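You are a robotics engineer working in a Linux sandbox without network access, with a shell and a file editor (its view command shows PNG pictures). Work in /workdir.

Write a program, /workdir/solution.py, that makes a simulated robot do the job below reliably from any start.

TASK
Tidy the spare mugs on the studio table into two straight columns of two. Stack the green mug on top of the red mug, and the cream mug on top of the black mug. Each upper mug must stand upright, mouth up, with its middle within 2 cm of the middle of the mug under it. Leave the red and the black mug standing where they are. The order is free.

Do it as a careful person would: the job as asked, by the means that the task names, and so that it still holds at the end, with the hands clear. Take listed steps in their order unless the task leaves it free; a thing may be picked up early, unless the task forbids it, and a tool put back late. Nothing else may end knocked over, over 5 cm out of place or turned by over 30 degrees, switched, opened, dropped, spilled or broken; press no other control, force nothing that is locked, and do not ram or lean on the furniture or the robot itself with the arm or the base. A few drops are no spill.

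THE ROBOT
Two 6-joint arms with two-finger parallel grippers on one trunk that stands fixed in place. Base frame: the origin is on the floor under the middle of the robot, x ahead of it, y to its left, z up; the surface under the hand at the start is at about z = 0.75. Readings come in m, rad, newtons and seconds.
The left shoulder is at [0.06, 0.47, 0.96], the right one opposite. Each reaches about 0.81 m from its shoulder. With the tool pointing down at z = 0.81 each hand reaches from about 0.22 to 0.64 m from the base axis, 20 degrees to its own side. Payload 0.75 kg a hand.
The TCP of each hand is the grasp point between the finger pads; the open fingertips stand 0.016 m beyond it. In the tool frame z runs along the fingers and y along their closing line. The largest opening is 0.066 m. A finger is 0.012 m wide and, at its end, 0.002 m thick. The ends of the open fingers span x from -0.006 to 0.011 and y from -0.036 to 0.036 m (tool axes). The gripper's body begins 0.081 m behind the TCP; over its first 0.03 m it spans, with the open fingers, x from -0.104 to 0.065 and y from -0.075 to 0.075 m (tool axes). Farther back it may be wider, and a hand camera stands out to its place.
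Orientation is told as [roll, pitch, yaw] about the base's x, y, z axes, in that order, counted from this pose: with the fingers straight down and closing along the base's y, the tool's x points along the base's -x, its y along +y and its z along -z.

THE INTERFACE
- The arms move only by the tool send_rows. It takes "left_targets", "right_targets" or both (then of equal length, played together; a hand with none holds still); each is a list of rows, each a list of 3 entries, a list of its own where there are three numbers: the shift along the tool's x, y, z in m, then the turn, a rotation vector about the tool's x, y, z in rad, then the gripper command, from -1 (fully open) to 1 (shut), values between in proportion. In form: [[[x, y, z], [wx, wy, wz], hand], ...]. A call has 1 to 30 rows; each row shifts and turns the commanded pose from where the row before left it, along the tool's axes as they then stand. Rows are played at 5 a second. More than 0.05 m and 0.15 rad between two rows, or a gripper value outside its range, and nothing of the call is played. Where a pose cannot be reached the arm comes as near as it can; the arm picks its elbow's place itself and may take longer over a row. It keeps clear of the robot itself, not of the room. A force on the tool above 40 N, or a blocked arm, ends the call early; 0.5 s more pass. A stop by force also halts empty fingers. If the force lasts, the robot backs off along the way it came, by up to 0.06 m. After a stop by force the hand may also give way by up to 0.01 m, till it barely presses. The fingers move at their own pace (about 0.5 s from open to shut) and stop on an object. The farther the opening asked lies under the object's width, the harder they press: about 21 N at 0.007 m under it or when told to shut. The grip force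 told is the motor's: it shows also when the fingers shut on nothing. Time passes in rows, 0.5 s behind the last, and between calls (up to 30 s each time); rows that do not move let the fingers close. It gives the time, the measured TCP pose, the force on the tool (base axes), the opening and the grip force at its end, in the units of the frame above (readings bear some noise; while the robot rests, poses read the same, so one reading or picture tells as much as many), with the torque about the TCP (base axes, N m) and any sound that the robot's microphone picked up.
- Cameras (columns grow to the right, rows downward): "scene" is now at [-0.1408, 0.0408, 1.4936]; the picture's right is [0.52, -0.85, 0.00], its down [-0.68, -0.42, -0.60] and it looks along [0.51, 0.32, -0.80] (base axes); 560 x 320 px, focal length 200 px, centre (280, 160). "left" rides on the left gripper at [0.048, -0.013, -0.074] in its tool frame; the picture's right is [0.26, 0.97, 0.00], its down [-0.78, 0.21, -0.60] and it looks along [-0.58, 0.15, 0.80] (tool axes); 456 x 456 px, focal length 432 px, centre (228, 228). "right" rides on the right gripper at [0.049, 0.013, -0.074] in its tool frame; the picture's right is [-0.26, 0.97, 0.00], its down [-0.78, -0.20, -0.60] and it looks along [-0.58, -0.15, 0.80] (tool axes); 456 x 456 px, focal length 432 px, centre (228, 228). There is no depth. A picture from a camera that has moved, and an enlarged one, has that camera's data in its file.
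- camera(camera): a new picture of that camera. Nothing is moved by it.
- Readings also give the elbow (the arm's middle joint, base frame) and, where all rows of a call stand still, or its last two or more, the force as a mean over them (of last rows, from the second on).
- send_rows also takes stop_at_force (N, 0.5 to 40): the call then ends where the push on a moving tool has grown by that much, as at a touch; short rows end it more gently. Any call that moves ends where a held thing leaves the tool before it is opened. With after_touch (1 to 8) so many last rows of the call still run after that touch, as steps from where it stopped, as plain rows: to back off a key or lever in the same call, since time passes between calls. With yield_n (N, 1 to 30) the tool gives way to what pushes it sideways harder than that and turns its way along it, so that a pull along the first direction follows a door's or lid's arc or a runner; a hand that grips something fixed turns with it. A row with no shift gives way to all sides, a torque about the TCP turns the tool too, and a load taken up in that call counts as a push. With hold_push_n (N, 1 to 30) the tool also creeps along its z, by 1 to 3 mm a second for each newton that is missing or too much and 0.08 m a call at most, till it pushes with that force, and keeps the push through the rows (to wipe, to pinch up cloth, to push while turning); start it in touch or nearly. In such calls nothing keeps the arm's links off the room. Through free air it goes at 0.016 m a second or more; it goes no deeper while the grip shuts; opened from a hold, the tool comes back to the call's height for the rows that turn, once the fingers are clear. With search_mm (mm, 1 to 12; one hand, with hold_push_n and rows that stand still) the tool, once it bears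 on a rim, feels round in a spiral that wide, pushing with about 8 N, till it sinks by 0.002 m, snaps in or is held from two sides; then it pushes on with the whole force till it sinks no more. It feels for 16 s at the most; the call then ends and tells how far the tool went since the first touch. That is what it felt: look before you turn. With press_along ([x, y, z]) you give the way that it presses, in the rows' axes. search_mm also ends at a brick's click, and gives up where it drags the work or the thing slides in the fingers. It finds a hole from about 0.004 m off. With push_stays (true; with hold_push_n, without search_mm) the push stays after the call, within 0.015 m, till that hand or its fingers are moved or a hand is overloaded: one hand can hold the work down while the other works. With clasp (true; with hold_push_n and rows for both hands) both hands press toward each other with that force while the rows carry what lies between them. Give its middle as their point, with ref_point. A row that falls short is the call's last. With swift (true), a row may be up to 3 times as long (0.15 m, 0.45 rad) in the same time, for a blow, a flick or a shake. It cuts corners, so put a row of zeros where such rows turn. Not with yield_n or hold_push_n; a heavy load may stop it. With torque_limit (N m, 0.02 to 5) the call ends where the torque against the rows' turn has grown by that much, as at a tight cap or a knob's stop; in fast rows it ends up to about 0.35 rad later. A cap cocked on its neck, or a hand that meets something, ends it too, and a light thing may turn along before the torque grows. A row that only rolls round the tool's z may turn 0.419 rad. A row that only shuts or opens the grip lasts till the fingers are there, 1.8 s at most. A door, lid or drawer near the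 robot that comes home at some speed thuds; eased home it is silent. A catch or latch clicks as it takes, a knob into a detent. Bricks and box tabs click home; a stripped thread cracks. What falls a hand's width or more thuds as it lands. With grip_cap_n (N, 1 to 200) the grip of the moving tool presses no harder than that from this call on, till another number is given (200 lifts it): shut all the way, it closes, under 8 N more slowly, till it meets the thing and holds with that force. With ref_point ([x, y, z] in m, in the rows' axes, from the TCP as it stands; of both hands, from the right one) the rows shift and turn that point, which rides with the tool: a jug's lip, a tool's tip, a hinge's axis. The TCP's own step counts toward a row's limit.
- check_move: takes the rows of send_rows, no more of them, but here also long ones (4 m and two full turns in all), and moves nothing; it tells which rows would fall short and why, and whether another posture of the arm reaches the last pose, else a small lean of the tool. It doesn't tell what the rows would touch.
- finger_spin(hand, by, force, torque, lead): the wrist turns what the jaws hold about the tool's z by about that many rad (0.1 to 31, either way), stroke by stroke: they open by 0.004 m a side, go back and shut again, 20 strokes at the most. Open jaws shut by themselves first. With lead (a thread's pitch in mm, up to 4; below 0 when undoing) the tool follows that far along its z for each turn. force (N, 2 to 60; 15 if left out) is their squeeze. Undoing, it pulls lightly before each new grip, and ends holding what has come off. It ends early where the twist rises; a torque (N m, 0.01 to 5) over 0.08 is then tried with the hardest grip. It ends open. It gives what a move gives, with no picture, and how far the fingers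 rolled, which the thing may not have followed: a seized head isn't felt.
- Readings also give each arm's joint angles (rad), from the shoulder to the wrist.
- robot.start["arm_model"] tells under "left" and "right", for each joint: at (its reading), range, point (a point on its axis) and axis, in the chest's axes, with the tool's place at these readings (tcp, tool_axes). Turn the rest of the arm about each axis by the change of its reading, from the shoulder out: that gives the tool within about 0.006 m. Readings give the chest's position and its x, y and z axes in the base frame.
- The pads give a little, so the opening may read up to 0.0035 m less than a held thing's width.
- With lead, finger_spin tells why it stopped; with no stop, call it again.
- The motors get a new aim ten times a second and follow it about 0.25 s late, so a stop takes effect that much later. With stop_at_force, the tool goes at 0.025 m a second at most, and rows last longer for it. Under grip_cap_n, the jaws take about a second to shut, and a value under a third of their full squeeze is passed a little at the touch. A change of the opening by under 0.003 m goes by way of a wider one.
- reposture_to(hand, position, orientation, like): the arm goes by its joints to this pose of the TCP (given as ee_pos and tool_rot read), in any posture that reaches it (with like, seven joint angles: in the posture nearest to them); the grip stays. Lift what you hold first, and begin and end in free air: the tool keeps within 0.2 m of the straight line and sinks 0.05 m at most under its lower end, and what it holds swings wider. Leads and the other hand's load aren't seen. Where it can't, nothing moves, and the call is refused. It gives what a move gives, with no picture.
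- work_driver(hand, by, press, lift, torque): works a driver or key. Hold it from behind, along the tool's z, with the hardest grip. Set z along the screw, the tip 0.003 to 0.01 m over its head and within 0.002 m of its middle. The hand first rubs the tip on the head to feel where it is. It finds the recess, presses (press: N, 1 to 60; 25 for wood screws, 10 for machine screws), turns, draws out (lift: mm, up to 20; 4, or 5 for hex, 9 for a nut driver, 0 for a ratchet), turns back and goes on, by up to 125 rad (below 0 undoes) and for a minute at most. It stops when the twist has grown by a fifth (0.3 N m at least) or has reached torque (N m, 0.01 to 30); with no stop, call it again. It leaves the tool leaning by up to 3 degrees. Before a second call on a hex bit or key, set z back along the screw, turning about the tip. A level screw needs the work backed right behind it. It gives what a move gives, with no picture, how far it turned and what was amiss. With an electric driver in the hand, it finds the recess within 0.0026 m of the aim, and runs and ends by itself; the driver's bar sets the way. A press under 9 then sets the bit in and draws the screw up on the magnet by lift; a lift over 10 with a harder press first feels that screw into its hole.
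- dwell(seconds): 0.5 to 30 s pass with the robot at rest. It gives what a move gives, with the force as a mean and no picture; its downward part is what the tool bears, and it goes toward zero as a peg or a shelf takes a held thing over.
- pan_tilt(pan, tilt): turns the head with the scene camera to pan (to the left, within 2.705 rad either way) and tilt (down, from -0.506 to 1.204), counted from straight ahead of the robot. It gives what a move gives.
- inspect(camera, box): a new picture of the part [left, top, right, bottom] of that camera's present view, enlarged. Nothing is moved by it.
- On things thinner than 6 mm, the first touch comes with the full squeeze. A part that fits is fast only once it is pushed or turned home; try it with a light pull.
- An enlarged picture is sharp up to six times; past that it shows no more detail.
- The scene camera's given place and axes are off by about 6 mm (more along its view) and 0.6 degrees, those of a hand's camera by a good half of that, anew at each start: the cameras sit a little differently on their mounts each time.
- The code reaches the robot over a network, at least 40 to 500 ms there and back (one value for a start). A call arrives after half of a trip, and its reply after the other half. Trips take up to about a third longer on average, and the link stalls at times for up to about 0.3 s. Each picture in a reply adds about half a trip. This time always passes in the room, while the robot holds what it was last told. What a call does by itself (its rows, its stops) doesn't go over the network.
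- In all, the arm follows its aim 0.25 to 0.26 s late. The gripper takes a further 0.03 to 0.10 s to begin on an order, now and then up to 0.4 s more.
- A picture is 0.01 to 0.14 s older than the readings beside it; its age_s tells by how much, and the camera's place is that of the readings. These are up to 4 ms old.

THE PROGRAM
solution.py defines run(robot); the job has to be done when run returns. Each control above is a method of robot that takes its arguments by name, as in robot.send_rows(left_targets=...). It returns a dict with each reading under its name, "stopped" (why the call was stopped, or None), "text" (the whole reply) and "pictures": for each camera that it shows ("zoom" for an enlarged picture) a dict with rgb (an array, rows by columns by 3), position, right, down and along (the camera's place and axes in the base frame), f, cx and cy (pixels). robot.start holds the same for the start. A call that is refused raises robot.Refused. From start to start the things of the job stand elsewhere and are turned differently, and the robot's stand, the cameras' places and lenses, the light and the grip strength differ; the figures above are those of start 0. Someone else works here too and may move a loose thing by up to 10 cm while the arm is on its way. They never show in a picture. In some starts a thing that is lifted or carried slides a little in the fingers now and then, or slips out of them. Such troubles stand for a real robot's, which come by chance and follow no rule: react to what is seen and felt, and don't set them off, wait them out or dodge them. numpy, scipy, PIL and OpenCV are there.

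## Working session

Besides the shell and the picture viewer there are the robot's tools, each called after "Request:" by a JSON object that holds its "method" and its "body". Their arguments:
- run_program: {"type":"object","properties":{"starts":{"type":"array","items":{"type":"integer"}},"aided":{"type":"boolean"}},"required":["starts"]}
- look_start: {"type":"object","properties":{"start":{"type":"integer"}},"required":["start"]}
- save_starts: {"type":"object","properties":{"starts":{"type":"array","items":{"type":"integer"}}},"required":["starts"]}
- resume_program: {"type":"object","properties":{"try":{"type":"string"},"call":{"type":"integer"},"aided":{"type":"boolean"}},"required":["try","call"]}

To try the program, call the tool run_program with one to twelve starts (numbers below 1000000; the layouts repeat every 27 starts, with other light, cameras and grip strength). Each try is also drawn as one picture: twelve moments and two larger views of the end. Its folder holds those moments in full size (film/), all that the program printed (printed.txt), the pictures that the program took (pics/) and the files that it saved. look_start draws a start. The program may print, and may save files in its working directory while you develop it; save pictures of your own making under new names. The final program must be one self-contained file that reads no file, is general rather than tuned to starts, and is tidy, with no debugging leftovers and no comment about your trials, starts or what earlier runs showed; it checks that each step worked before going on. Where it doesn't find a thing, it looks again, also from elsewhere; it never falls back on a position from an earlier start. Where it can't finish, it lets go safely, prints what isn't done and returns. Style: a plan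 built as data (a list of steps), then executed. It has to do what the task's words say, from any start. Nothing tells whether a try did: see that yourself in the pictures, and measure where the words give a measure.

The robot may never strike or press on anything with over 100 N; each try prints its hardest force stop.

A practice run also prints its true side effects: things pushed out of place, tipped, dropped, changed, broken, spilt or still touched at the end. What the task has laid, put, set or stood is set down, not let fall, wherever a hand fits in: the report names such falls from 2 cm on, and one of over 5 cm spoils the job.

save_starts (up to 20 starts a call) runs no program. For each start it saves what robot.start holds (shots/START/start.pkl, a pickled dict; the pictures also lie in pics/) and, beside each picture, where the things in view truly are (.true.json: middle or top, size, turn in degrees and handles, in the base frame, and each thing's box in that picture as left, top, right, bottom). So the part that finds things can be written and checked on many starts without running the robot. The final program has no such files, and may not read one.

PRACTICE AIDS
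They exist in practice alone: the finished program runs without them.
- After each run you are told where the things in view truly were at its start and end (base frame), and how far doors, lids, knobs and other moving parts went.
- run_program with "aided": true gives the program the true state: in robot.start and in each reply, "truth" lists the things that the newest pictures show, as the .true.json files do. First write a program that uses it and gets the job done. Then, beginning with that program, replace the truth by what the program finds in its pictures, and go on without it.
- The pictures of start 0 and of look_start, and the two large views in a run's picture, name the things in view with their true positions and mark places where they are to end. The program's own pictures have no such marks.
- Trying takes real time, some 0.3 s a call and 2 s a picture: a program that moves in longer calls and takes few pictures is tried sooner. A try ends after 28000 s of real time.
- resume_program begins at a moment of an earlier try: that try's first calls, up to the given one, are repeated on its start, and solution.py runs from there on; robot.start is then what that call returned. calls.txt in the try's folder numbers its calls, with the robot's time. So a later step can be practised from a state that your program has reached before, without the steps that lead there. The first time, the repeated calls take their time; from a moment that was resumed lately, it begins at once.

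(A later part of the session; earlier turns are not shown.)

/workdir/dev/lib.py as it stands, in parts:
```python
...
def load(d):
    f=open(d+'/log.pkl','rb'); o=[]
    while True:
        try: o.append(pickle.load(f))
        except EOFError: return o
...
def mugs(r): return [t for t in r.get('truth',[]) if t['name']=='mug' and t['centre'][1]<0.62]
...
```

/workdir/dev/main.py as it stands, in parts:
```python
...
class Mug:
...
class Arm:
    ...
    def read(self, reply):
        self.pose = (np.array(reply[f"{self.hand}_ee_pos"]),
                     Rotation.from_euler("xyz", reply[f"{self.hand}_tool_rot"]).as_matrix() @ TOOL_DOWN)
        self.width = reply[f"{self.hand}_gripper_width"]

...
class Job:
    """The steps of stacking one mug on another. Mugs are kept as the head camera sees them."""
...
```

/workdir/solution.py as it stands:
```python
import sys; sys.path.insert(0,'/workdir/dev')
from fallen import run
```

```bash
cd /workdir && sed -n 760,1060p dev/main.py; echo ------; cat dev/exp1.py dev/knock.py dev/fallen.py dev/fb.sh dev/brief.sh
```

```text
    def is_stacked(self, upper, lower):
        if self.missing & {upper, lower}:
            return False
        mug, base = self.mugs[upper], self.mugs[lower]
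        return norm(mug.foot - base.seat) < 0.012 and mug.tilt < 5

    # -- the held mug

    @property
    def held(self):
        """Where the held mug is, going by the arm's move since it was last seen."""
        mug, (p0, R0) = self.hold
        p, R = self.arm.pose
        return mug.moved(R @ R0.T, p0 - self.offset, p - self.offset)

    @property
    def hand(self):
        return Hand(self.arm.pose[0] - self.offset, self.arm.pose[1])

    def check_hold(self):
        if not 0.002 < self.arm.width < 0.011:
            self.hold = None
            raise Setback("the fingers do not hold the mug's wall")

    def watch(self, upper, lower):
        """Measures the held mug, from two sides if the free hand's camera is set up."""
        self.check_hold()
        guess, base = self.held, self.mugs[lower]
        blockers = [self.hand, replace(base, foot=base.foot + UP * 0.006), *self.others(upper, lower)]
        views = [camera.look(guess.middle, 0.095, blockers) for camera in (self.head, self.side) if camera]
        mug = (find(views, guess, 0.005, (0.01, 0.01, 0.1), support=0.75)
               or find(views, guess, 0.035, LOOSE, lean=0.15) or find(views[:1], guess, 0.035, LOOSE, lean=0.15))
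        if not mug:
            raise Setback(f"the held {upper} mug cannot be made out")
        self.hold = mug, self.arm.pose
        return mug

    def aim_for(self, goal, lag):
        """The aim that brings the held mug to the goal if the arm lags by so much."""
        mug = self.held
        spin = goal.frame @ mug.frame.T
        return goal.foot + self.offset + spin @ (self.hand.p - mug.foot) - lag, spin @ self.arm.aim[1]

    def goal_at(self, foot, yaw=None):
        """The held mug upright at a place, or tipped a little toward the shoulder if the arm barely reaches.

        Tipped, it stands out a little, so that its low edge lands on the rim and not in the mouth.
        """
        upright = replace(self.held, foot=foot, axis=UP, yaw=self.held.yaw if yaw is None else yaw)
        place = wrist(self.arm.hand, *self.aim_for(upright, np.zeros(3)))
        tip = np.clip((norm(place) - EASY_REACH) / (HAND_LENGTH + HEIGHT - GRIP_DEPTH), 0, np.radians(6))
        pivot = foot - 0.025 * UP
        return upright.moved(turn(tip * unit(np.cross(place, UP))), pivot, pivot + UP * FOOT_RADIUS * tip)

    def bring(self, foot, yaw=None):
        """Carries the held mug roughly to a place, making up for any sag."""
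        for step in (0.02, 0.012, 0.008, 0.008):
            arrived = self.arm.move(*self.aim_for(self.goal_at(foot, yaw), self.arm.lag), step=step)
            self.check_hold()
            if arrived and self.held.foot[2] > foot[2] - 0.008:
                return
        raise Setback("the arm is held up")

    def over_all(self, end):
        """The place over the end at which the held mug clears every mug on its straight way there."""
        start = self.held
        way = np.linspace(start.foot, end, 20)
        tops = [mug.top[2] for mug in self.others(start.colour) if norm((way - mug.foot)[:, :2]).min() < 0.118]
        return np.r_[end[:2], max([TABLE_Z + HEIGHT, *tops]) + CLEARANCE]

    def raise_for(self, end):
        self.bring(np.r_[self.held.foot[:2], self.over_all(end)[2]])

    def touch_down(self, height):
        """Lowers the held mug until the arm, which then lags more, shows that something bears it."""
        arm, lag = self.arm, self.arm.lag[2]
        arm.shift(UP * (height + 0.002 - self.held.lowest), step=0.004)
        for _ in range(10):
            if arm.lag[2] > lag + (0.0012 if self.held.lowest < height + 0.002 else 0.004):
                break
            arm.shift(-0.0015 * UP)

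    def put_down(self):
        """Stands the held mug on the table below it."""
        goal = self.goal_at(np.r_[self.held.middle[:2], TABLE_Z + HOVER])
        if self.arm.move(*self.aim_for(goal, DESCENT_LAG), step=0.012):
            self.touch_down(TABLE_Z)

    def open_hand(self):
        self.hold = None
        self.arm.set_fingers(OPENING)
        self.arm.shift(-0.07 * self.arm.aim[1][:, 2], step=0.015)

    # -- the steps

    def prepare(self, upper, lower):
        """Chooses the grasp, and sets the free hand where its camera looks at the lower mug from the side."""
        for colour in (upper, lower):
            if colour in self.missing or self.mugs[colour].lying:
                raise Setback(f"no standing {colour} mug is in sight")
        mug, base, others = self.mugs[upper], self.mugs[lower], self.others(upper, lower)
        self.grasp = choose_grasp(mug, base, others, self.head.wide.eye, self.grasps[upper])
        self.grasps[upper].append(self.grasp)
        self.arm, self.side, self.drift = self.arms[self.grasp.hand], None, np.zeros(3)
        holder = Hand(*self.grasp.on(Mug(upper, base.seat + UP * HOVER, UP, base.yaw + self.grasp.twist)))
        free = self.arms[OTHER[self.grasp.hand]]
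        free.move(*side_post(free.hand, base, [holder, *others], [mug.foot, base.foot]))

    def approach(self, upper, _):
        """Brings the hand over the mug and measures with its camera where the mug stands for this arm."""
        mug, arm = self.mugs[upper], self.arm
        _, R = self.grasp.on(mug)
        if mug.lying:
            R = tipping(R[:, 2], -UP) @ R
        place = viewing_place(mug.middle + UP * HEIGHT / 2, R)
        arm.move(np.r_[place[:2], max(place[2], TRAVEL_Z)], R)
        arm.move(place, R)
        seen = find([Camera(self.robot, arm.hand).wide], mug, 0.04, (0.03, 0.02, 0.08), support=0.45)
        if not seen:
            raise Setback(f"the {upper} mug is not where it was")
        self.play = tipping(mug.axis, seen.axis)
        self.offset = seen.moved(self.play.T, arm.pose[0], arm.pose[0]).top - mug.top

    def sight_rim(self, mug):
        """Checks with the hand's camera that the rim is still at the fingers, and refines its place."""
        tcp = self.arm.pose[0]
        expected = mug.moved(self.play, tcp - self.offset, tcp)
        views, shifts = [Camera(self.robot, self.arm.hand).wide], np.linspace(-0.014, 0.014, 5)
        fits = [refine(views, replace(expected, foot=expected.foot + shift), (0.005, 0.003, 0.02))
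                for shift in lattice(shifts, shifts, [0.0]) @ mug.frame.T]
        seen, support = max(fits, key=lambda fit: fit[1])
        if support < 0.3:
            raise Setback(f"the {mug.colour} mug is no longer at the fingers")
        self.offset += self.play.T @ (seen.top - expected.top)

    def grip(self, upper, _):
        """Lowers the fingers round the wall and shuts them."""
        mug, arm = self.mugs[upper], self.arm
        p, R = self.grasp.on(mug)
        arm.grip = 1 - 2 * OPENING / FULL_OPENING
        arm.move(p + self.offset + mug.axis * 0.058, R, step=0.015)
        for _ in range(4):
            self.sight_rim(mug)
            miss = p + self.offset - arm.pose[0]
            if norm(miss) < 0.012:
                arm.shift(miss)
                arm.set_fingers(0)
                self.hold = mug, arm.pose
                return self.check_hold()
            arm.shift(miss + mug.axis * 0.004, stop_at_force=20)
        raise Setback("the fingers do not get round the wall")

    def lift(self, _, lower):
        self.raise_for(self.mugs[lower].foot)

    def carry(self, upper, lower):
        """Carries the mug to just short of the lower one and sees how it hangs in the fingers."""
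        base = self.mugs[lower]
        above = self.over_all(base.foot)
        back = (self.held.foot - above) * [1, 1, 0]
        short = above + unit(back) * min(norm(back), STANDOFF)
        self.bring(short, base.yaw + self.grasp.twist)
        mug = self.watch(upper, lower)
        if mug.lowest < above[2] - 0.015:
            self.bring(short)

    def sight_seat(self, upper, lower):
        """Finds the lower mug again, and matches the free hand's camera to the head's by it."""
        base, blockers = self.mugs[lower], [self.held, self.hand, *self.others(upper, lower)]
        base = find([self.head.look(base.middle, 0.09, blockers)], base, 0.015, STANDING)
        if not base:
            raise Setback(f"the {lower} mug is not where it was")
        self.mugs[lower] = base
        side = Camera(self.robot, OTHER[self.arm.hand])
        for half_height, spread, sway in ((0.15, 0.045, (0.03, 0.03, 0.1)), (0.085, 0.005, (0.01, 0.01, 0.03))):
            seen = find([side.look(base.middle, half_height, blockers)], base, spread, sway)
            if not seen:
                return
            side.correct(tipping(seen.axis, UP), seen.top, base.top)
        if norm(side.shift) < 0.04:
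            self.side = side

    def line_up(self, upper, lower):
        """Brings the mug just over its seat, coming down anew until it is seen to be there."""
        arm, seat, lags = self.arm, self.mugs[lower].seat, []
        self.bring(self.over_all(seat))
        for slack in (1, 1, 1, 1.2, 1.4, 1.6, 1.9, 2.2, 2.6, 3):
            goal = self.goal = self.goal_at(seat + UP * HOVER + TOWARD_HANDLE * flat(self.held.yaw) - self.drift)
            if arm.come_down_to(*self.aim_for(goal, np.mean(lags[-2:] or [DESCENT_LAG], 0))):
                lags.append(arm.lag)
            mug = self.watch(upper, lower)
            miss = mug.foot - goal.foot
            if norm(miss[:2]) < 0.001 * slack and abs(miss[2]) < 0.005 and norm(mug.axis - goal.axis) < 0.02 * slack:
                return
        raise Setback(f"the {upper} mug cannot be lined up")

    def set_down(self, upper, lower):
        """Lowers the mug into its seat, and lifts it off for another go if it is not seen to sit there."""
        for slack in (1, 1.3, 1.8, 2.5):
            if slack > 1:
                for step in (self.lift, self.sight_seat, self.line_up):
                    step(upper, lower)
            start, height = self.held, self.mugs[lower].seat[2]
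            self.touch_down(height)
            mug = self.watch(upper, lower)
            miss, lean = norm((mug.foot - self.goal.foot - self.drift)[:2]), norm(mug.axis - self.goal.axis)
            if miss < 0.0016 * slack and lean < 0.035 * slack and abs(mug.lowest - height) < 0.0035:
                return
            self.drift = np.clip(0.7 * (mug.foot - start.foot), -0.0015, 0.0015) * [1, 1, 0]
        raise Setback(f"the {upper} mug does not sit in its seat")

    def release(self, upper, _):
        self.mugs[upper] = self.held
        self.open_hand()

    def verify(self, upper, lower):
        self.survey()
        if not self.is_stacked(upper, lower):
            raise Setback(f"the {upper} mug does not stand straight on the {lower} one")

    def drag(self, mug, shift, swing):
        """Presses the open fingertips lightly on the fallen mug, and shifts and turns it with them."""
        arm, (p, R) = self.arm, self.grasp.on(mug)
        arm.move(p + self.offset + UP * 0.03, R, step=0.015)
        arm.move(p + self.offset + UP * 0.008 - arm.lag, step=0.008)
        lag = arm.lag[2]
        for _ in range(8):
            if arm.lag[2] > lag + 0.005:
                break
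            arm.shift(-0.003 * UP)
        arm.shift(shift, step=0.008)
        arm.move(arm.aim[0], yawed(swing) @ R)
        arm.shift(UP * 0.07, step=0.015)

    def turn_round(self, upper, lower):
        """Turns a fallen mug on the table until a hand can get at its mouth."""
        far = max(home.foot[0] for home in self.homes.values())
        for reluctance in (1.5, 3, 6, 20):
            if not self.has_fallen(upper):
                raise Setback(f"the {upper} mug does not lie where it did")
            mug = self.mugs[upper]
            self.grasp, shift, swing = choose_righting(mug, self.others(upper), far, reluctance)
            self.arm = self.arms[self.grasp.hand]
            if not swing and not shift.any():
                return
            swing = np.clip(swing + TURN_LOSS * np.sign(swing), -2.2, 2.2)
            self.grasp = choose_straddle(mug, shift, swing)
            self.arm = self.arms[self.grasp.hand]
            self.approach(upper, lower)
            self.drag(mug, shift, swing)
            self.survey()
        raise Setback(f"the mouth of the fallen {upper} mug is out of reach")

    def stand_up(self, *_):
        self.arm.shift(UP * 0.05)
        self.check_hold()
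        self.put_down()
        self.check_hold()

    def look_again(self, *_):
        self.survey()

    def let_go(self):
        """Sets a held mug back on the table, and opens the hand."""
        if self.hold:
            home = self.homes[self.held.colour]
            with suppress(Setback):
                self.raise_for(home.foot)
                self.bring(self.over_all(home.foot), home.yaw)
        if self.hold:
            self.put_down()
        if self.arm and self.arm.grip > -1:
            self.open_hand()


RIGHTING = [Job.turn_round, Job.approach, Job.grip, Job.stand_up, Job.release, Job.look_again]
STACKING = [Job.prepare, Job.approach, Job.grip, Job.lift, Job.carry, Job.sight_seat, Job.line_up, Job.set_down,
            Job.release, Job.verify]


def make_plan(job, tries):
    """The steps for the stacks that are still to be built, the least tried one first."""
    stacks = [stack for stack in STACKS if not job.is_stacked(*stack) and tries[stack] < ATTEMPTS]
    return [(step, stack) for stack in sorted(stacks, key=tries.get)
            for step in (RIGHTING + STACKING if job.has_fallen(stack[0]) else STACKING)]


def run(robot):
    job, tries = Job(robot), dict.fromkeys(STACKS, 0)
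    job.survey()
    while plan := make_plan(job, tries):
        try:
            for step, stack in plan:
                tries[stack] += step in (RIGHTING[0], STACKING[0])
                step(job, *stack)
        except (Setback, robot.Refused) as setback:
            print(f"Setback: {setback}.")
            job.let_go()
            job.survey()
    for upper, lower in STACKS:
        print(f"{upper} on {lower}: {'done' if job.is_stacked(upper, lower) else 'NOT done'}")
------
import sys; sys.path.insert(0,'/workdir/dev')
import numpy as np, lib, main, pickle
from main import *
def resumed(rb,run):
    L=lib.load('/workdir/runs/'+run); _,mugs,spin,shift=[e for e in L if e[0]=='note'][-1][1]
    job=Job(rb); job.head.spin,job.head.shift,job.levelled=spin,shift,True
    job.mugs={c:Mug(c,m.foot,m.axis,m.yaw) for c,m in mugs.items()}; job.homes=dict(job.mugs); job.survey(); return job
def show(job,c):
    m=job.mugs[c]; print(c,m.middle.round(3),'dir %.0f tilt %.0f'%(np.degrees(np.arctan2(m.axis[1],m.axis[0])),m.tilt),'handle',m.frame[:,0].round(2),job.missing)
def run(robot):
    rb=lib.Log(robot); job=resumed(rb,'020_start112'); show(job,'green')
    arm=job.arms['left']; m=job.mugs['green']
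    p=np.array([0.3,0.25,1.12]); eye=job.head.wide.eye; y=unit(eye-p); z=unit(np.cross(y,UP)); z*=-np.sign(z[1]); 
    arm.grip=1-2*OPENING/FULL_OPENING
    for R in (np.c_[np.cross(y,z),y,z],np.c_[y,np.cross(z,y),z]):
        R=max([R,R*[-1,-1,1]],key=lambda R:np.trace(R.T@arm.aim[1]))
        arm.move(p,R); job.head.look(p-0.05*R[:,2],0.1)
    arm.park(OUTLOOKS[0][2])
    a=np.arctan2(m.axis[1],m.axis[0]); R=yawed(wrap(a+np.pi))@TOOL_DOWN
    p=m.middle+UP*0.037
    arm.move(np.r_[p[:2],TRAVEL_Z],R); arm.move(p+UP*0.08,step=0.02)
    seen=find([Camera(rb,'left').wide],m,0.04,(0.03,0.02,0.08),support=0.45)
    print('seen',seen and (seen.middle-m.middle).round(4))
    off=seen.moved(tipping(m.axis,seen.axis).T,arm.pose[0],arm.pose[0]).middle-m.middle if seen else 0
    arm.move(p+off+UP*0.015-arm.lag,step=0.012); print(arm.lag)
    for i in range(6):
        arm.shift(-0.004*UP); print(arm.pose[0].round(4),arm.lag.round(4),arm.width)
    rb.camera(camera='left'); job.head.look(m.middle,0.12)
    arm.move(arm.aim[0],yawed(np.radians(-90))@arm.aim[1]); print(arm.lag)
    rb.camera(camera='left'); job.head.look(m.middle,0.12)
    arm.shift(UP*0.07); job.survey(); show(job,'green')
"""Dev: lays the upper mugs on their sides and takes pictures."""
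import sys; sys.path.insert(0,'/workdir/dev')
import numpy as np, lib, main_v4 as M
from main_v4 import *
def knock(job,colour,lower,rng):
    m=job.mugs[colour]
    job.grasp=choose_grasp(m,job.mugs[lower],job.others(colour,lower),job.head.wide.eye,[]); arm=job.arm=job.arms[job.grasp.hand]
    for _ in range(3):
        try: job.approach(colour,lower); job.grip(colour,lower); break
        except Setback: job.let_go(); job.survey(); m=job.mugs[colour]
    m=job.mugs[colour]
    for _ in range(300):
        a=rng.uniform(-180,180); d=flat(np.radians(a))
        goal=m.moved(turn(np.cross(UP,d)*np.radians(62)),m.middle,m.middle+UP*0.035-d*0.02)
        p,R=job.aim_for(goal,np.zeros(3)); pts=np.array([m.middle+d*k for k in (-0.05,0.05,0.09)])
        if min(o.gap(pts).min() for o in job.others(colour))>0.06 and pts[:,0].min()>0.21 and strain(arm.hand,p,R)<2 and crowding(hand_points(p[None],R[None]),job.others(colour))<2: break
    print(colour,round(a))
    arm.shift(UP*0.05,step=0.02); arm.move(p,R,step=0.02); job.hold=None
    arm.set_fingers(0.03); arm.shift(goal.axis*0.07,step=0.02)
    arm.park(OUTLOOKS[0][2])
def lay(rb,which=STACKS,seed=0):
    job=Job(rb); job.survey()
    rng=np.random.default_rng(seed+int(abs(rb.start['left_ee_pos'][0]*1e4+rb.start['right_ee_pos'][1]*1e4)))
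    for c,l in which: knock(job,c,l,rng)
    return job
def run(robot):
    rb=lib.Log(robot); job=lay(rb)
    rb.note('lying',job.mugs,job.head.spin,job.head.shift); job.head.refresh()
    r=rb.camera(camera='scene')
    job.head.look(np.r_[np.mean(TABLE_AREA, 1), TABLE_Z], 0.38)
    for t in lib.mugs(r):
        if t['tilt']>20: job.head.look(np.array(t['centre']),0.09); print(t['centre'],t['tilt'],t['yaw'])
"""Dev: lays the upper mugs down after the first survey, then lets the program go on."""
import sys; sys.path.insert(0,'/workdir/dev')
import numpy as np, main, devtrace
from main import *
def knock(job,colour,lower,rng):
    for _ in range(3):
        m=job.mugs[colour]
        job.grasp=choose_grasp(m,job.mugs[lower],job.others(colour,lower),job.head.wide.eye,[]); arm=job.arm=job.arms[job.grasp.hand]
        try: job.approach(colour,lower); job.grip(colour,lower); break
        except Setback: job.let_go(); job.survey()
    for _ in range(500):
        a=rng.uniform(-180,180); d=flat(np.radians(a))
        mid=m.middle+UP*0.045-d*0.02+(job.mugs[lower].foot-m.foot)*rng.uniform(0,0.45)+np.r_[rng.normal(0,0.02,2),0]
        goal=m.moved(turn(np.cross(UP,d)*np.radians(66)),m.middle,mid)
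        p,R=job.aim_for(goal,np.zeros(3)); pts=np.array([mid+d*k-UP*0.05 for k in (-0.05,0.03,0.07)])
        H=hand_points(np.array([p,p+goal.axis*0.07]),np.array([R,R]))
        if min(o.gap(pts).min() for o in job.others(colour))>0.055 and pts[:,0].min()>0.22 and pts[:,0].max()<m.foot[0]+0.06 and strain(arm.hand,p,R)<1.5 and crowding(H,job.others(colour)).max()<2: break
    arm.shift(UP*0.06,step=0.02); arm.move(p,R,step=0.02); job.hold=None
    arm.set_fingers(0.025); arm.shift(d*0.05+UP*0.01,step=0.02)
    arm.park(OUTLOOKS[0][2])
def run(robot):
    rng=np.random.default_rng(int(abs(robot.start['left_ee_pos'][0]*1e4+robot.start['right_ee_pos'][1]*1e4)))
    def patch():
        f=Job.survey; done=[]
        def g(job):
            f(job)
            if not done:
                done.append(1)
                for c,l in STACKS: knock(job,c,l,rng); f(job)
        Job.survey=g
    devtrace.run(robot,patch)
for d in /workdir/runs/$1_*; do echo "# $(basename $d)"; awk '/^== turn_round/{on=1} /^== prepare/{if(on)print ""; on=0} on&&!/survey|^==|nofit/{gsub(/ +/," "); printf "%s |", substr($0,1,110)} !on&&/^>> |Error|STOP/{gsub(/ +/," "); printf "%s |", substr($0,1,70)} END{print ""}' $d/out.txt; done
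python3 /workdir/dev/brief.py $1 | sed 's/ | nofit [a-z]* \[0\.[67][0-9]* *0\.[0-9]* *\]//g; s/ | nofit [a-z]* \[0\.[0-3][0-9]* *0\.[01]*[0-9]* *\]//g; s/ cost / c/; s/T mid//; s/>> Setback: //' | cut -c1-300
```

```bash
cd /workdir && cat dev/devtrace.py dev/stub.py dev/calls.py dev/brief.py; ls runs | tail -30
```

```text
"""Dev wrapper: logs every call and traces the steps against the truth."""
import sys; sys.path.insert(0,'/workdir/dev')
import numpy as np, lib, main, traceback
from main import *
def mm(v): return '['+' '.join('%6.1f'%x for x in np.asarray(v)*1000)+']'
class Truth:
    def __init__(s): s.T=None
    def update(s,r,prefer=None):
        ms=lib.mugs(r); COL=['green','red','cream','black']
        if s.T is None:
            if len(ms)==4: s.T=dict(zip(COL,ms))
            return
        left=list(ms); new={}
        for c in COL:
            for t in left:
                if np.linalg.norm(np.array(t['centre'])-s.T[c]['centre'])<0.004: new[c]=t; left.remove(t); break
        for t in left:
            cs=[c for c in COL if c not in new]
            if not cs: continue
            c=min(cs,key=lambda c:np.linalg.norm(np.array(t['centre'])-s.T[c]['centre'])-(0.08 if c==prefer else 0)); new[c]=t
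        s.T.update(new)
    def rel(s,u,l):
        if s.T is None: return ''
        return 'T mid'+mm(lib.axis(s.T[u])-lib.axis(s.T[l])-UP*0.0915)+' tilt %d'%s.T[u]['tilt']
def run(robot,patch=None):
    out=open('out.txt','w',buffering=1); P=lambda *a:print(*a,file=out); tr=Truth(); cur=[None,None]
    class L(lib.Log):
        def __getattr__(s,k):
            f=lib.Log.__getattr__(s,k)
            def g(**kw):
                r=f(**kw); tr.update(r,cur[0])
                if k=='send_rows' and (r['stopped'] or 'out of reach' in r['text']): P('      STOP',r['stopped'],'reach' if 'out of reach' in r['text'] else '')
                if 'clock' in r: s.clock=r['clock']
                if k=='send_rows': s.last=r
                return r
            return g
    rb=L(robot); rb.clock=0
    main.print=lambda *a:(P('>>',*a),print(*a))
    if patch: patch()
    def wrapstep(f):
        def g(job,*a):
            cur[:]=a; rb.note(f.__name__,*a); P('==',f.__name__,*a,'t=%.0f'%rb.clock); f(job,*a)
            if f.__name__=='prepare':
                gr=job.grasp; P('   %s cost %.1f spot %.0f lean %.0f twist %.0f'%(gr.hand,gr.cost,np.degrees(np.arctan2(gr.point[1],gr.point[0])),np.degrees(np.arcsin(gr.axes[2,0])),np.degrees(gr.twist)))
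            if f.__name__=='approach': P('   offset',mm(job.offset),'skew',np.degrees(job.play[:2,2]).round(1))
            if f.__name__=='sight_seat': P('   side',job.side and (job.side.wide.eye.round(2),mm(job.side.shift),np.degrees(Rotation.from_matrix(job.side.spin).as_rotvec()).round(1)),np.round(q[0],2))
            if f.__name__ in('release','grip','lift','stand_up'): P('   w %.4f'%job.arm.width,tr.rel(*a))
        return g
    main.STACKING[:]=[wrapstep(f) for f in main.STACKING]; main.RIGHTING[:]=[wrapstep(f) for f in main.RIGHTING]
    fr=main.choose_righting
    def sright(m,*a):
        r=fr(m,*a); P('   lies',m.middle.round(3),'dir %.0f'%np.degrees(np.arctan2(m.axis[1],m.axis[0])),'handle',m.frame[:,0].round(1),'->',r[0].hand,'cost %.1f'%r[0].cost,r[1][:2],'%.0f'%np.degrees(r[2])); return r
    main.choose_righting=sright
    def after(cls,name,show):
        f=getattr(cls,name)
        def g(s,*a,**k):
            r=None
            try: r=f(s,*a,**k); return r
            finally: show(s,r,*a)
        setattr(cls,name,g)
    q=[None]; sights=[]
    f0=main.find; f1=main.refine; fits=[]
    def srefine(v,m,sw):
        r=f1(v,m,sw); fits.append(r); return r
    main.refine=srefine
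    def sfind(views,g,*a,**k):
        del fits[:]; r=f0(views,g,*a,**k); q[0]=max(((sh,views[0].likeness(m.colour,m.foot[None],m.axis,0.003)[0]) for m,sh in fits),key=lambda x:x[0]**2*x[1])
        rb.note('fit',g.colour,r,q[0],[dict(eye=v.eye,axes=v.axes,f=v.f,centre=v.centre,size=v.size,rgb=v.rgb.astype(np.uint8),blockers=v.blockers) for v in views],g,a,k)
        if not r: P('      nofit',g.colour,np.round(q[0],2))
        return r
    main.find=sfind
    def swatch(s,r,u,l):
        if r: b=s.mugs[l]; P('   see foot',mm(r.foot-b.seat),'ax',np.degrees(r.axis[:2]).round(1),'q%.2f'%q[0][0],'mid',mm(r.middle-b.foot-UP*(0.0915+0.0475)),tr.rel(u,l),'lag',mm(s.arm.pose[0]-s.arm.aim[0]),'F',np.round(rb.last[s.arm.hand+'_wrist_force']),'r%.3f'%norm(wrist(s.arm.hand,*s.arm.pose)))
    after(Job,'watch',swatch)
    f2=Job.sight_rim
    def srim(s,m):
        del fits[:]; o=s.offset.copy()
        try: f2(s,m)
        finally: P('   confirm %.2f'%max(f[1] for f in fits),mm(s.offset-o))
    Job.sight_rim=srim
    def ssurvey(s,r,*a):
        for u,l in STACKS:
            if s.missing&{u,l}: P('   MISSING',s.missing)
            else: m=s.mugs[u]; P('   survey',u,mm(m.foot-s.mugs[l].seat),'tilt %.1f'%m.tilt,'yaws %.0f %.0f'%(np.degrees(wrap(m.yaw)),np.degrees(wrap(s.mugs[l].yaw))),tr.rel(u,l),*([tr.T[u]['yaw'],tr.T[l]['yaw']] if tr.T else []))
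    after(Job,'survey',ssurvey)
    try: main.run(rb)
    except Exception: traceback.print_exc(file=out); raise
import sys; sys.path.insert(0,'/workdir/dev')
from devtrace import run
"""python3 calls.py RUN firststep colour nsteps [occurrence]"""
import sys,lib,numpy as np,main
from main import *
run,first,col,n=sys.argv[1:5]; n=int(n); occ=int(sys.argv[5]) if len(sys.argv)>5 else 1; on=0
mm=lambda v:'['+' '.join('%4.0f'%x for x in np.asarray(v)*1000)+']'
prev=None
for k,kw,r in lib.load('/workdir/runs/'+run):
    if k=='note' and kw[0]!='fit':
        if on:
            on+=1
            if on>n: break
        elif kw[0]==first and kw[1]==col:
            occ-=1; on=occ==0
        if on: print('==',kw)
    elif k=='send_rows':
        h='left' if 'left_targets' in kw else 'right'; p,R=lib.pose(r,h); rows=kw[h+'_targets']
        if on:
            d=R@np.sum([x[0] for x in rows],0); p0=lib.pose(prev,h)[0]
            print(h[0],'%2d'%len(rows),'cmd',mm(d),'did',mm(p-p0),'at',mm(p),'reach %.3f'%norm(wrist(h,p,R)),'F',np.round(r[h+'_wrist_force']).astype(int),'j',np.round(r[h+'_joint angles'],2)[[1,3,5]],'w%.1f'%(r[h+'_gripper_width']*1000),(r['stopped'] or '')[:18])
        prev=r
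    elif k=='start': prev=r
"""Compact digest of the traces of a run: python3 brief.py 012"""
import sys,glob,re
for d in sorted(glob.glob('/workdir/runs/%s_*'%sys.argv[1]),key=lambda d:int(d.split('start')[1])):
    print('#',d.split('/')[-1]); step=None; n=0; line=''
    for l in open(d+'/out.txt'):
        l=re.sub(r'\s+',' ',l.strip()).replace('[ ','[')
        if l.startswith('=='):
            if step=='line_up': line+=' | lineups %d'%n
            step=l.split()[1]; n=0
            if step=='prepare':
                if line: print(line)
                line='  '+l.split()[2]+' '
        elif ' cost ' in l: line+=l
        elif l.startswith('see'):
            n+=1
            if step=='set_down' and float(re.search(r'foot \[\S+ \S+ (\S+)\]',l).group(1))<8: line+=' | seat '+l[9:l.index(' ax')]
            if step=='carry' and n==1: line+=' | carry z%s tilt %s'%(re.search(r'T mid\[\S+ \S+ (\S+)\]',l).group(1),re.search(r'tilt (\d+)',l).group(1)) if 'T mid' in l else ' | carry '+l[9:l.index('q')]
        elif l.startswith('side None'): line+=' | NOSIDE'
        elif step=='release' and l.startswith('w'): line+=' | end '+l[9:]
        elif l.startswith('>> Set') or l.startswith('STOP') or 'NOT' in l or 'Error' in l: line+=' | (%s) %s'%(step,l[:70])
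        elif l.startswith('nofit'): line+=' | '+l
    print(line)
016_start1020
016_start1022
017_start1010
017_start1016
017_start1017
017_start1020
018_start101
018_start102
018_start103
018_start104
018_start105
018_start106
018_start107
018_start108
018_start109
018_start110
018_start111
018_start112
019_start107
019_start108
019_start110
019_start112
020_start107
020_start108
020_start110
020_start112
021_start112
022_start201
022_start202
022_start203
```

```bash
cd /workdir && cat > dev/resume.py <<'EOF'
"""Dev: goes on from the end of a knock run, with the head correction and the homes of that run."""
import sys; sys.path.insert(0,'/workdir/dev')
import numpy as np, main, devtrace, lib
from main import *
def run(robot):
    name=open('/workdir/dev/which.txt').read().strip()
    def patch():
        L=lib.load('/workdir/runs/'+name); _,mugs,spin,shift=[e for e in L if e[0]=='note'][-1][1]
        f=Job.__init__
        def g(job,rb):
            f(job,rb); job.head.spin,job.head.shift,job.levelled=spin,shift,True
            job.mugs={c:Mug(c,m.foot,m.axis,m.yaw) for c,m in mugs.items()}; job.homes=dict(job.mugs)
        Job.__init__=g
    devtrace.run(robot,patch)
EOF
printf "import sys; sys.path.insert(0,'/workdir/dev')\nfrom resume import run\n" > solution.py; echo 020_start112 > dev/which.txt; tail -3 runs/020_start112/calls.txt; cat dev/lib.py
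```

```text
47 82.8 s camera
48 83.2 s inspect
49 83.6 s inspect
import numpy as np, pickle
from scipy.spatial.transform import Rotation as Rot
R0=np.diag([-1.,1,-1])
np.set_printoptions(precision=4,suppress=True,linewidth=200)
def pose(r,h): return np.array(r[h+'_ee_pos']), Rot.from_euler('xyz',r[h+'_tool_rot']).as_matrix()@R0
def E(e): return Rot.from_euler('xyz',e).as_matrix()@R0
def rows(p0,Ra,p1,Rb,g,step=0.03):
    rv=Rot.from_matrix(Ra.T@Rb).as_rotvec()
    n=int(max(1,np.ceil(np.linalg.norm(p1-p0)/step),np.ceil(np.linalg.norm(rv)/0.12)))
    out=[]
    for i in range(n):
        Ri=Ra@Rot.from_rotvec(rv*i/n).as_matrix()
        out.append([(Ri.T@(p1-p0)/n).tolist(),(rv/n).tolist(),g])
    return out
class Log:
    def __init__(s,robot):
        s.r=robot; s.start=robot.start; s.Refused=robot.Refused; s.n=0
        s.f=open('log.pkl','wb'); pickle.dump(('start',{},robot.start),s.f)
    def note(s,*a): pickle.dump(('note',a,{}),s.f); s.f.flush()
    def __getattr__(s,k):
        def f(**kw):
            r=getattr(s.r,k)(**kw); pickle.dump((k,kw,r),s.f); s.f.flush(); return r
        return f
def load(d):
    f=open(d+'/log.pkl','rb'); o=[]
    while True:
        try: o.append(pickle.load(f))
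        except EOFError: return o
def axis(t):
    a=np.radians(t['yaw']); return np.array(t['centre'])-0.0188*np.array([np.cos(a),np.sin(a),0])
def mugs(r): return [t for t in r.get('truth',[]) if t['name']=='mug' and t['centre'][1]<0.62]
def near(r,p): return min(mugs(r),key=lambda t:np.linalg.norm(axis(t)-p))
def proj(c,P):
    d=np.asarray(P)-c['position']; z=d@c['along']
    return np.stack([c['cx']+c['f']*(d@c['right'])/z,c['cy']+c['f']*(d@c['down'])/z],-1)
def zoom(robot,c,P,k=6):
    u,v=proj(c,P); w,h=280/k,160/k
    u=np.clip(u,w,560-w);v=np.clip(v,h,320-h)
    return robot.inspect(camera='scene',box=[float(u-w),float(v-h),float(u+w),float(v+h)])
class Arm:
    def __init__(s,robot,h):
        s.r=robot;s.h=h;s.p,s.R=pose(robot.start,h);s.g=-1
    def go(s,p=None,R=None,g=None,step=0.03,**kw):
        p=s.p if p is None else np.array(p,float);R=s.R if R is None else R
        if g is not None:s.g=g
        rr=rows(s.p,s.R,p,R,s.g,step)
        for i in range(0,len(rr),30):
            r=s.r.send_rows(**{s.h+'_targets':rr[i:i+30]},**kw)
        s.p,s.R=p,R; h=s.h
        print('go',p,'->',r[h+'_ee_pos'],r[h+'_tool_rot'],'F',r[h+'_wrist_force'],'w',r[h+'_gripper_width'],r[h+'_grip_force'],r['stopped'],r['clock'])
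        return r
```

Request:
{"method": "resume_program", "body": {"try": "020_start112", "call": 45, "aided": true}}

```text
start 112: the program ran to its end; ended at 398 s after 176 calls; force stops 0; side effects: none; picture: runs/023_start112/film.png
truly, at the start (base frame, m): mug middle [0.412, 0.257, 0.797], turned -90.0 degrees; mug middle [0.391, 0.081, 0.797], turned 32.0 degrees; mug middle [0.41, -0.363, 0.797], turned -90.0 degrees; mug middle [0.266, -0.136, 0.797], turned 153.0 degrees; guest boom swivel middle [0.504, 0.171, 0.847], turned to -0.0 degrees (shut 0.0, open 40.0); host boom swivel middle [0.514, -0.187, 0.847], turned to -0.0 degrees (shut 0.0, open 40.0); index card middle [0.53, 0.0, 0.75], its own corners [[0.489, 0.061, 0.75], [0.495, -0.066, 0.75], [0.571, -0.062, 0.75], [0.565, 0.065, 0.75]], 100% lying open; sticky notes middle [0.53, 0.285, 0.755], turned -84.0 degrees; binder clip middle [0.51, -0.29, 0.758], turned -70.0 degrees; highlighter middle [0.502, 0.419, 0.758], turned 8.0 degrees; marker pen middle [0.56, 0.41, 0.758], turned -5.0 degrees
truly, at the end (base frame, m): mug middle [0.394, 0.076, 0.889], turned 15.0 degrees; mug middle [0.391, 0.08, 0.797], turned 32.0 degrees; mug middle [0.267, -0.134, 0.889], turned 147.0 degrees; mug middle [0.266, -0.136, 0.797], turned 153.0 degrees; guest fader middle [0.34, -0.635, 0.788], slid to 0.06 (shut 0.0, open 0.06); dial middle [0.38, 0.63, 0.798], turned to 0.0 degrees (shut 0.0, open 355.0); guest mute button middle [0.372, -0.635, 0.783], slid to -0.0 (shut 0.0, open 0.002); guest gain knob middle [0.413, -0.635, 0.789], turned to 135.0 degrees (shut 0.0, open 270.0); highlighter cap middle [0.496, 0.466, 0.759], turned 8.0 degrees; memory card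 middle [0.496, -0.452, 0.751], turned -98.0 degrees; memory card middle [0.491, -0.497, 0.751], turned -78.0 degrees; highlighter middle [0.502, 0.419, 0.758], turned 8.0 degrees; kitchen timer middle [0.38, 0.63, 0.767], turned -80.0 degrees; host fader middle [0.34, -0.685, 0.788], slid to 0.06 (shut 0.0, open 0.06); sponge middle [0.51, 0.55, 0.766]; host gain knob middle [0.413, -0.685, 0.789], turned to 135.0 degrees (shut 0.0, open 270.0)
truly, parts that move: guest boom swivel turns from 0 (shut) to 40 (open) degrees: -0 at the start, -0 to -0 on the way, -0 at the end; host boom swivel turns from 0 (shut) to 40 (open) degrees: -0 at the start, -0 to -0 on the way, -0 at the end; dial turns from 0 (shut) to 355 (open) degrees: 0 at the start, 0 to 0 on the way, 0 at the end; guest fader slides from 0 (shut) to 60 (open) mm: 60 at the start, 60 to 60 on the way, 60 at the end; guest mute button slides from 0 (shut) to 2 (open) mm: -0 at the start, -0 to -0 on the way, -0 at the end; guest gain knob turns from 0 (shut) to 270 (open) degrees: 135 at the start, 135 to 135 on the way, 135 at the end; host fader slides from 0 (shut) to 60 (open) mm: 60 at the start, 60 to 60 on the way, 60 at the end; host mute button slides from 0 (shut) to 2 (open) mm: -0 at the start, -0 to -0 on the way, -0 at the end
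Setback: the green mug is no longer at the fingers.
Setback: the green mug is no longer at the fingers.
Setback: the green mug is no longer at the fingers.
green on red: done
cream on black: done
```

```bash
cd /workdir && cut -c1-200 runs/023_start112/out.txt | head -90
```

```text
      nofit green [0.11 0.23]
      nofit green [0.25 0.01]
      nofit green [0.19 0.01]
      nofit green [0.1  0.23]
   survey green [  49.0  247.0  -54.2] tilt 89.5 yaws -83 33 T mid[   7.7  224.7 -107.5] tilt 89 -57.0 32.0
   survey cream [ 148.6 -232.4  -91.5] tilt 0.0 yaws -102 152 T mid[ 150.5 -230.1  -91.5] tilt 0 -103.0 153.0
== turn_round green red t=86
   lies [0.394 0.29  0.788] dir -147 handle [ 0.5 -0.8 -0.4] -> left cost 2.7 [-0.04  0.04] 60
      nofit green [0.07 0.05]
      nofit green [0.26 0.01]
      nofit green [0.18 0.01]
      nofit green [0.08 0.18]
   survey green [ -24.9  327.9  -53.2] tilt 89.8 yaws 88 33 T mid[ -34.7  282.6 -107.5] tilt 89 -8.0 32.0
   survey cream [ 148.6 -232.4  -91.5] tilt 0.0 yaws -102 152 T mid[ 150.5 -230.1  -91.5] tilt 0 -103.0 153.0
   lies [0.353 0.349 0.788] dir -98 handle [-0.1  0.   1. ] -> left cost 0.1 [0. 0.] 0
== approach green red t=128
   offset [  -8.3    6.1   -0.8] skew [-0.8 -4.9]
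== grip green red t=144
      STOP None reach
   confirm 0.17 [   0.0    0.0    0.0]
>> Setback: the green mug is no longer at the fingers.
   survey green [ -24.3  328.4  -54.3] tilt 89.9 yaws 88 33 T mid[ -34.7  282.6 -107.5] tilt 89 -8.0 32.0
   survey cream [ 148.6 -232.4  -91.5] tilt 0.0 yaws -102 152 T mid[ 150.5 -230.1  -91.5] tilt 0 -103.0 153.0
== prepare cream black t=161
   right cost 0.5 spot -90 lean 0 twist -10
== approach cream black t=169
   offset [ -13.4    2.9   -0.4] skew [ 1.1 -3.6]
== grip cream black t=176
   confirm 0.87 [   3.1   -7.0    0.8]
   confirm 0.81 [   0.9    1.6    0.4]
   confirm 0.75 [   0.3   -0.3    0.2]
   w 0.0040 T mid[ 145.5 -225.8  -90.5] tilt 2
== lift cream black t=188
   w 0.0040 T mid[ 147.9 -227.8   51.5] tilt 2
== carry cream black t=192
   see foot [  62.3  -97.5   66.1] ax [-4.2  7.8] q0.88 mid [  58.9  -91.1   65.5] T mid[  61.8  -92.0   61.5] tilt 9 lag [  -2.1   -4.5   -1.8] F [-12. -12.  -7.] r0.460
== sight_seat cream black t=202
   side (array([0.23, 0.28, 1.09]), '[  20.9   -1.2    0.6]', array([-5.7,  1.1, -0. ])) [0.92 0.91]
== line_up cream black t=202
   see foot [   2.2   -1.0    9.6] ax [-0.7 -1.1] q0.80 mid [   1.6   -1.9    9.6] T mid[   2.0   -1.7   10.5] tilt 1 lag [   0.1   -1.9    1.6] F [1. 4. 4.] r0.452
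   see foot [  -0.2    0.3   15.3] ax [-0.  -0.1] q0.79 mid [  -0.3    0.3   15.2] T mid[   0.0    0.3   15.5] tilt 0 lag [   0.1   -2.0    0.1] F [1. 2. 4.] r0.459
== set_down cream black t=215
   see foot [  -0.1    0.0   -0.1] ax [0.2 0.1] q0.91 mid [   0.1    0.1   -0.1] T mid[   0.0    0.3    0.5] tilt 0 lag [   0.8   -2.1    1.9] F [1. 2. 6.] r0.454
== release cream black t=221
   w 0.0402 T mid[   0.0    0.3    0.5] tilt 0
== verify cream black t=226
   survey green [ -23.9  328.7  -54.9] tilt 89.9 yaws 88 33 T mid[ -34.7  282.6 -107.5] tilt 89 -8.0 32.0
   survey cream [  -1.5    0.6    1.4] tilt 0.5 yaws 147 153 T mid[   0.0    0.3    0.5] tilt 0 147.0 153.0
== turn_round green red t=238
   lies [0.354 0.35  0.787] dir -98 handle [-0.1  0.   1. ] -> left cost 0.1 [0. 0.] 0
== approach green red t=238
   offset [  -9.2    5.6    1.1] skew [-0.8 -4.9]
== grip green red t=247
      STOP None reach
   confirm 0.18 [   0.0    0.0    0.0]
>> Setback: the green mug is no longer at the fingers.
   survey green [ -23.7  328.8  -55.2] tilt 89.9 yaws 88 33 T mid[ -34.7  282.6 -107.5] tilt 89 -8.0 32.0
   survey cream [  -1.6    0.6    1.5] tilt 0.5 yaws 147 153 T mid[   0.0    0.3    0.5] tilt 0 147.0 153.0
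== turn_round green red t=264
   lies [0.354 0.35  0.786] dir -98 handle [-0.1  0.   1. ] -> left cost 0.1 [0. 0.] 0
== approach green red t=264
   offset [  -9.6    5.6    1.4] skew [-0.8 -4.8]
== grip green red t=272
      STOP None reach
   confirm 0.15 [   0.0    0.0    0.0]
>> Setback: the green mug is no longer at the fingers.
   survey green [ -23.6  328.9  -55.4] tilt 89.9 yaws 88 33 T mid[ -34.7  282.6 -107.5] tilt 89 -8.0 32.0
   survey cream [  -1.5    0.6    1.5] tilt 0.5 yaws 147 153 T mid[   0.0    0.3    0.5] tilt 0 147.0 153.0
== turn_round green red t=289
   lies [0.355 0.35  0.786] dir -98 handle [-0.1  0.   1. ] -> left cost 0.1 [0. 0.] 0
== approach green red t=289
   offset [  -9.7    5.5    1.9] skew [-0.8 -4.9]
== grip green red t=298
      STOP None reach
   confirm 0.35 [  15.8   -3.7   10.0]
   confirm 0.90 [   3.2   -3.8    1.3]
   w 0.0101 T mid[ -31.8  280.6 -106.5] tilt 89
== stand_up green red t=309
   w 0.0057 T mid[   0.2  263.6  -83.5] tilt 13
== release green red t=321
   w 0.0396 T mid[   2.2  261.0  -91.5] tilt 0
== look_again green red t=324
   survey green [   4.6  259.1  -90.0] tilt 1.2 yaws 10 33 T mid[   2.2  261.0  -91.5] tilt 0 6.0 32.0
   survey cream [  -1.6    0.6    1.6] tilt 0.5 yaws 147 153 T mid[   0.0    0.3    0.5] tilt 0 147.0 153.0
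== prepare green red t=333
   left cost 1.3 spot 60 lean 0 twist -10
== approach green red t=340
   offset [  -7.9    3.9   -1.2] skew [ 2.2 -5.8]
== grip green red t=345
   confirm 0.83 [  -4.9    0.3   -0.5]
```

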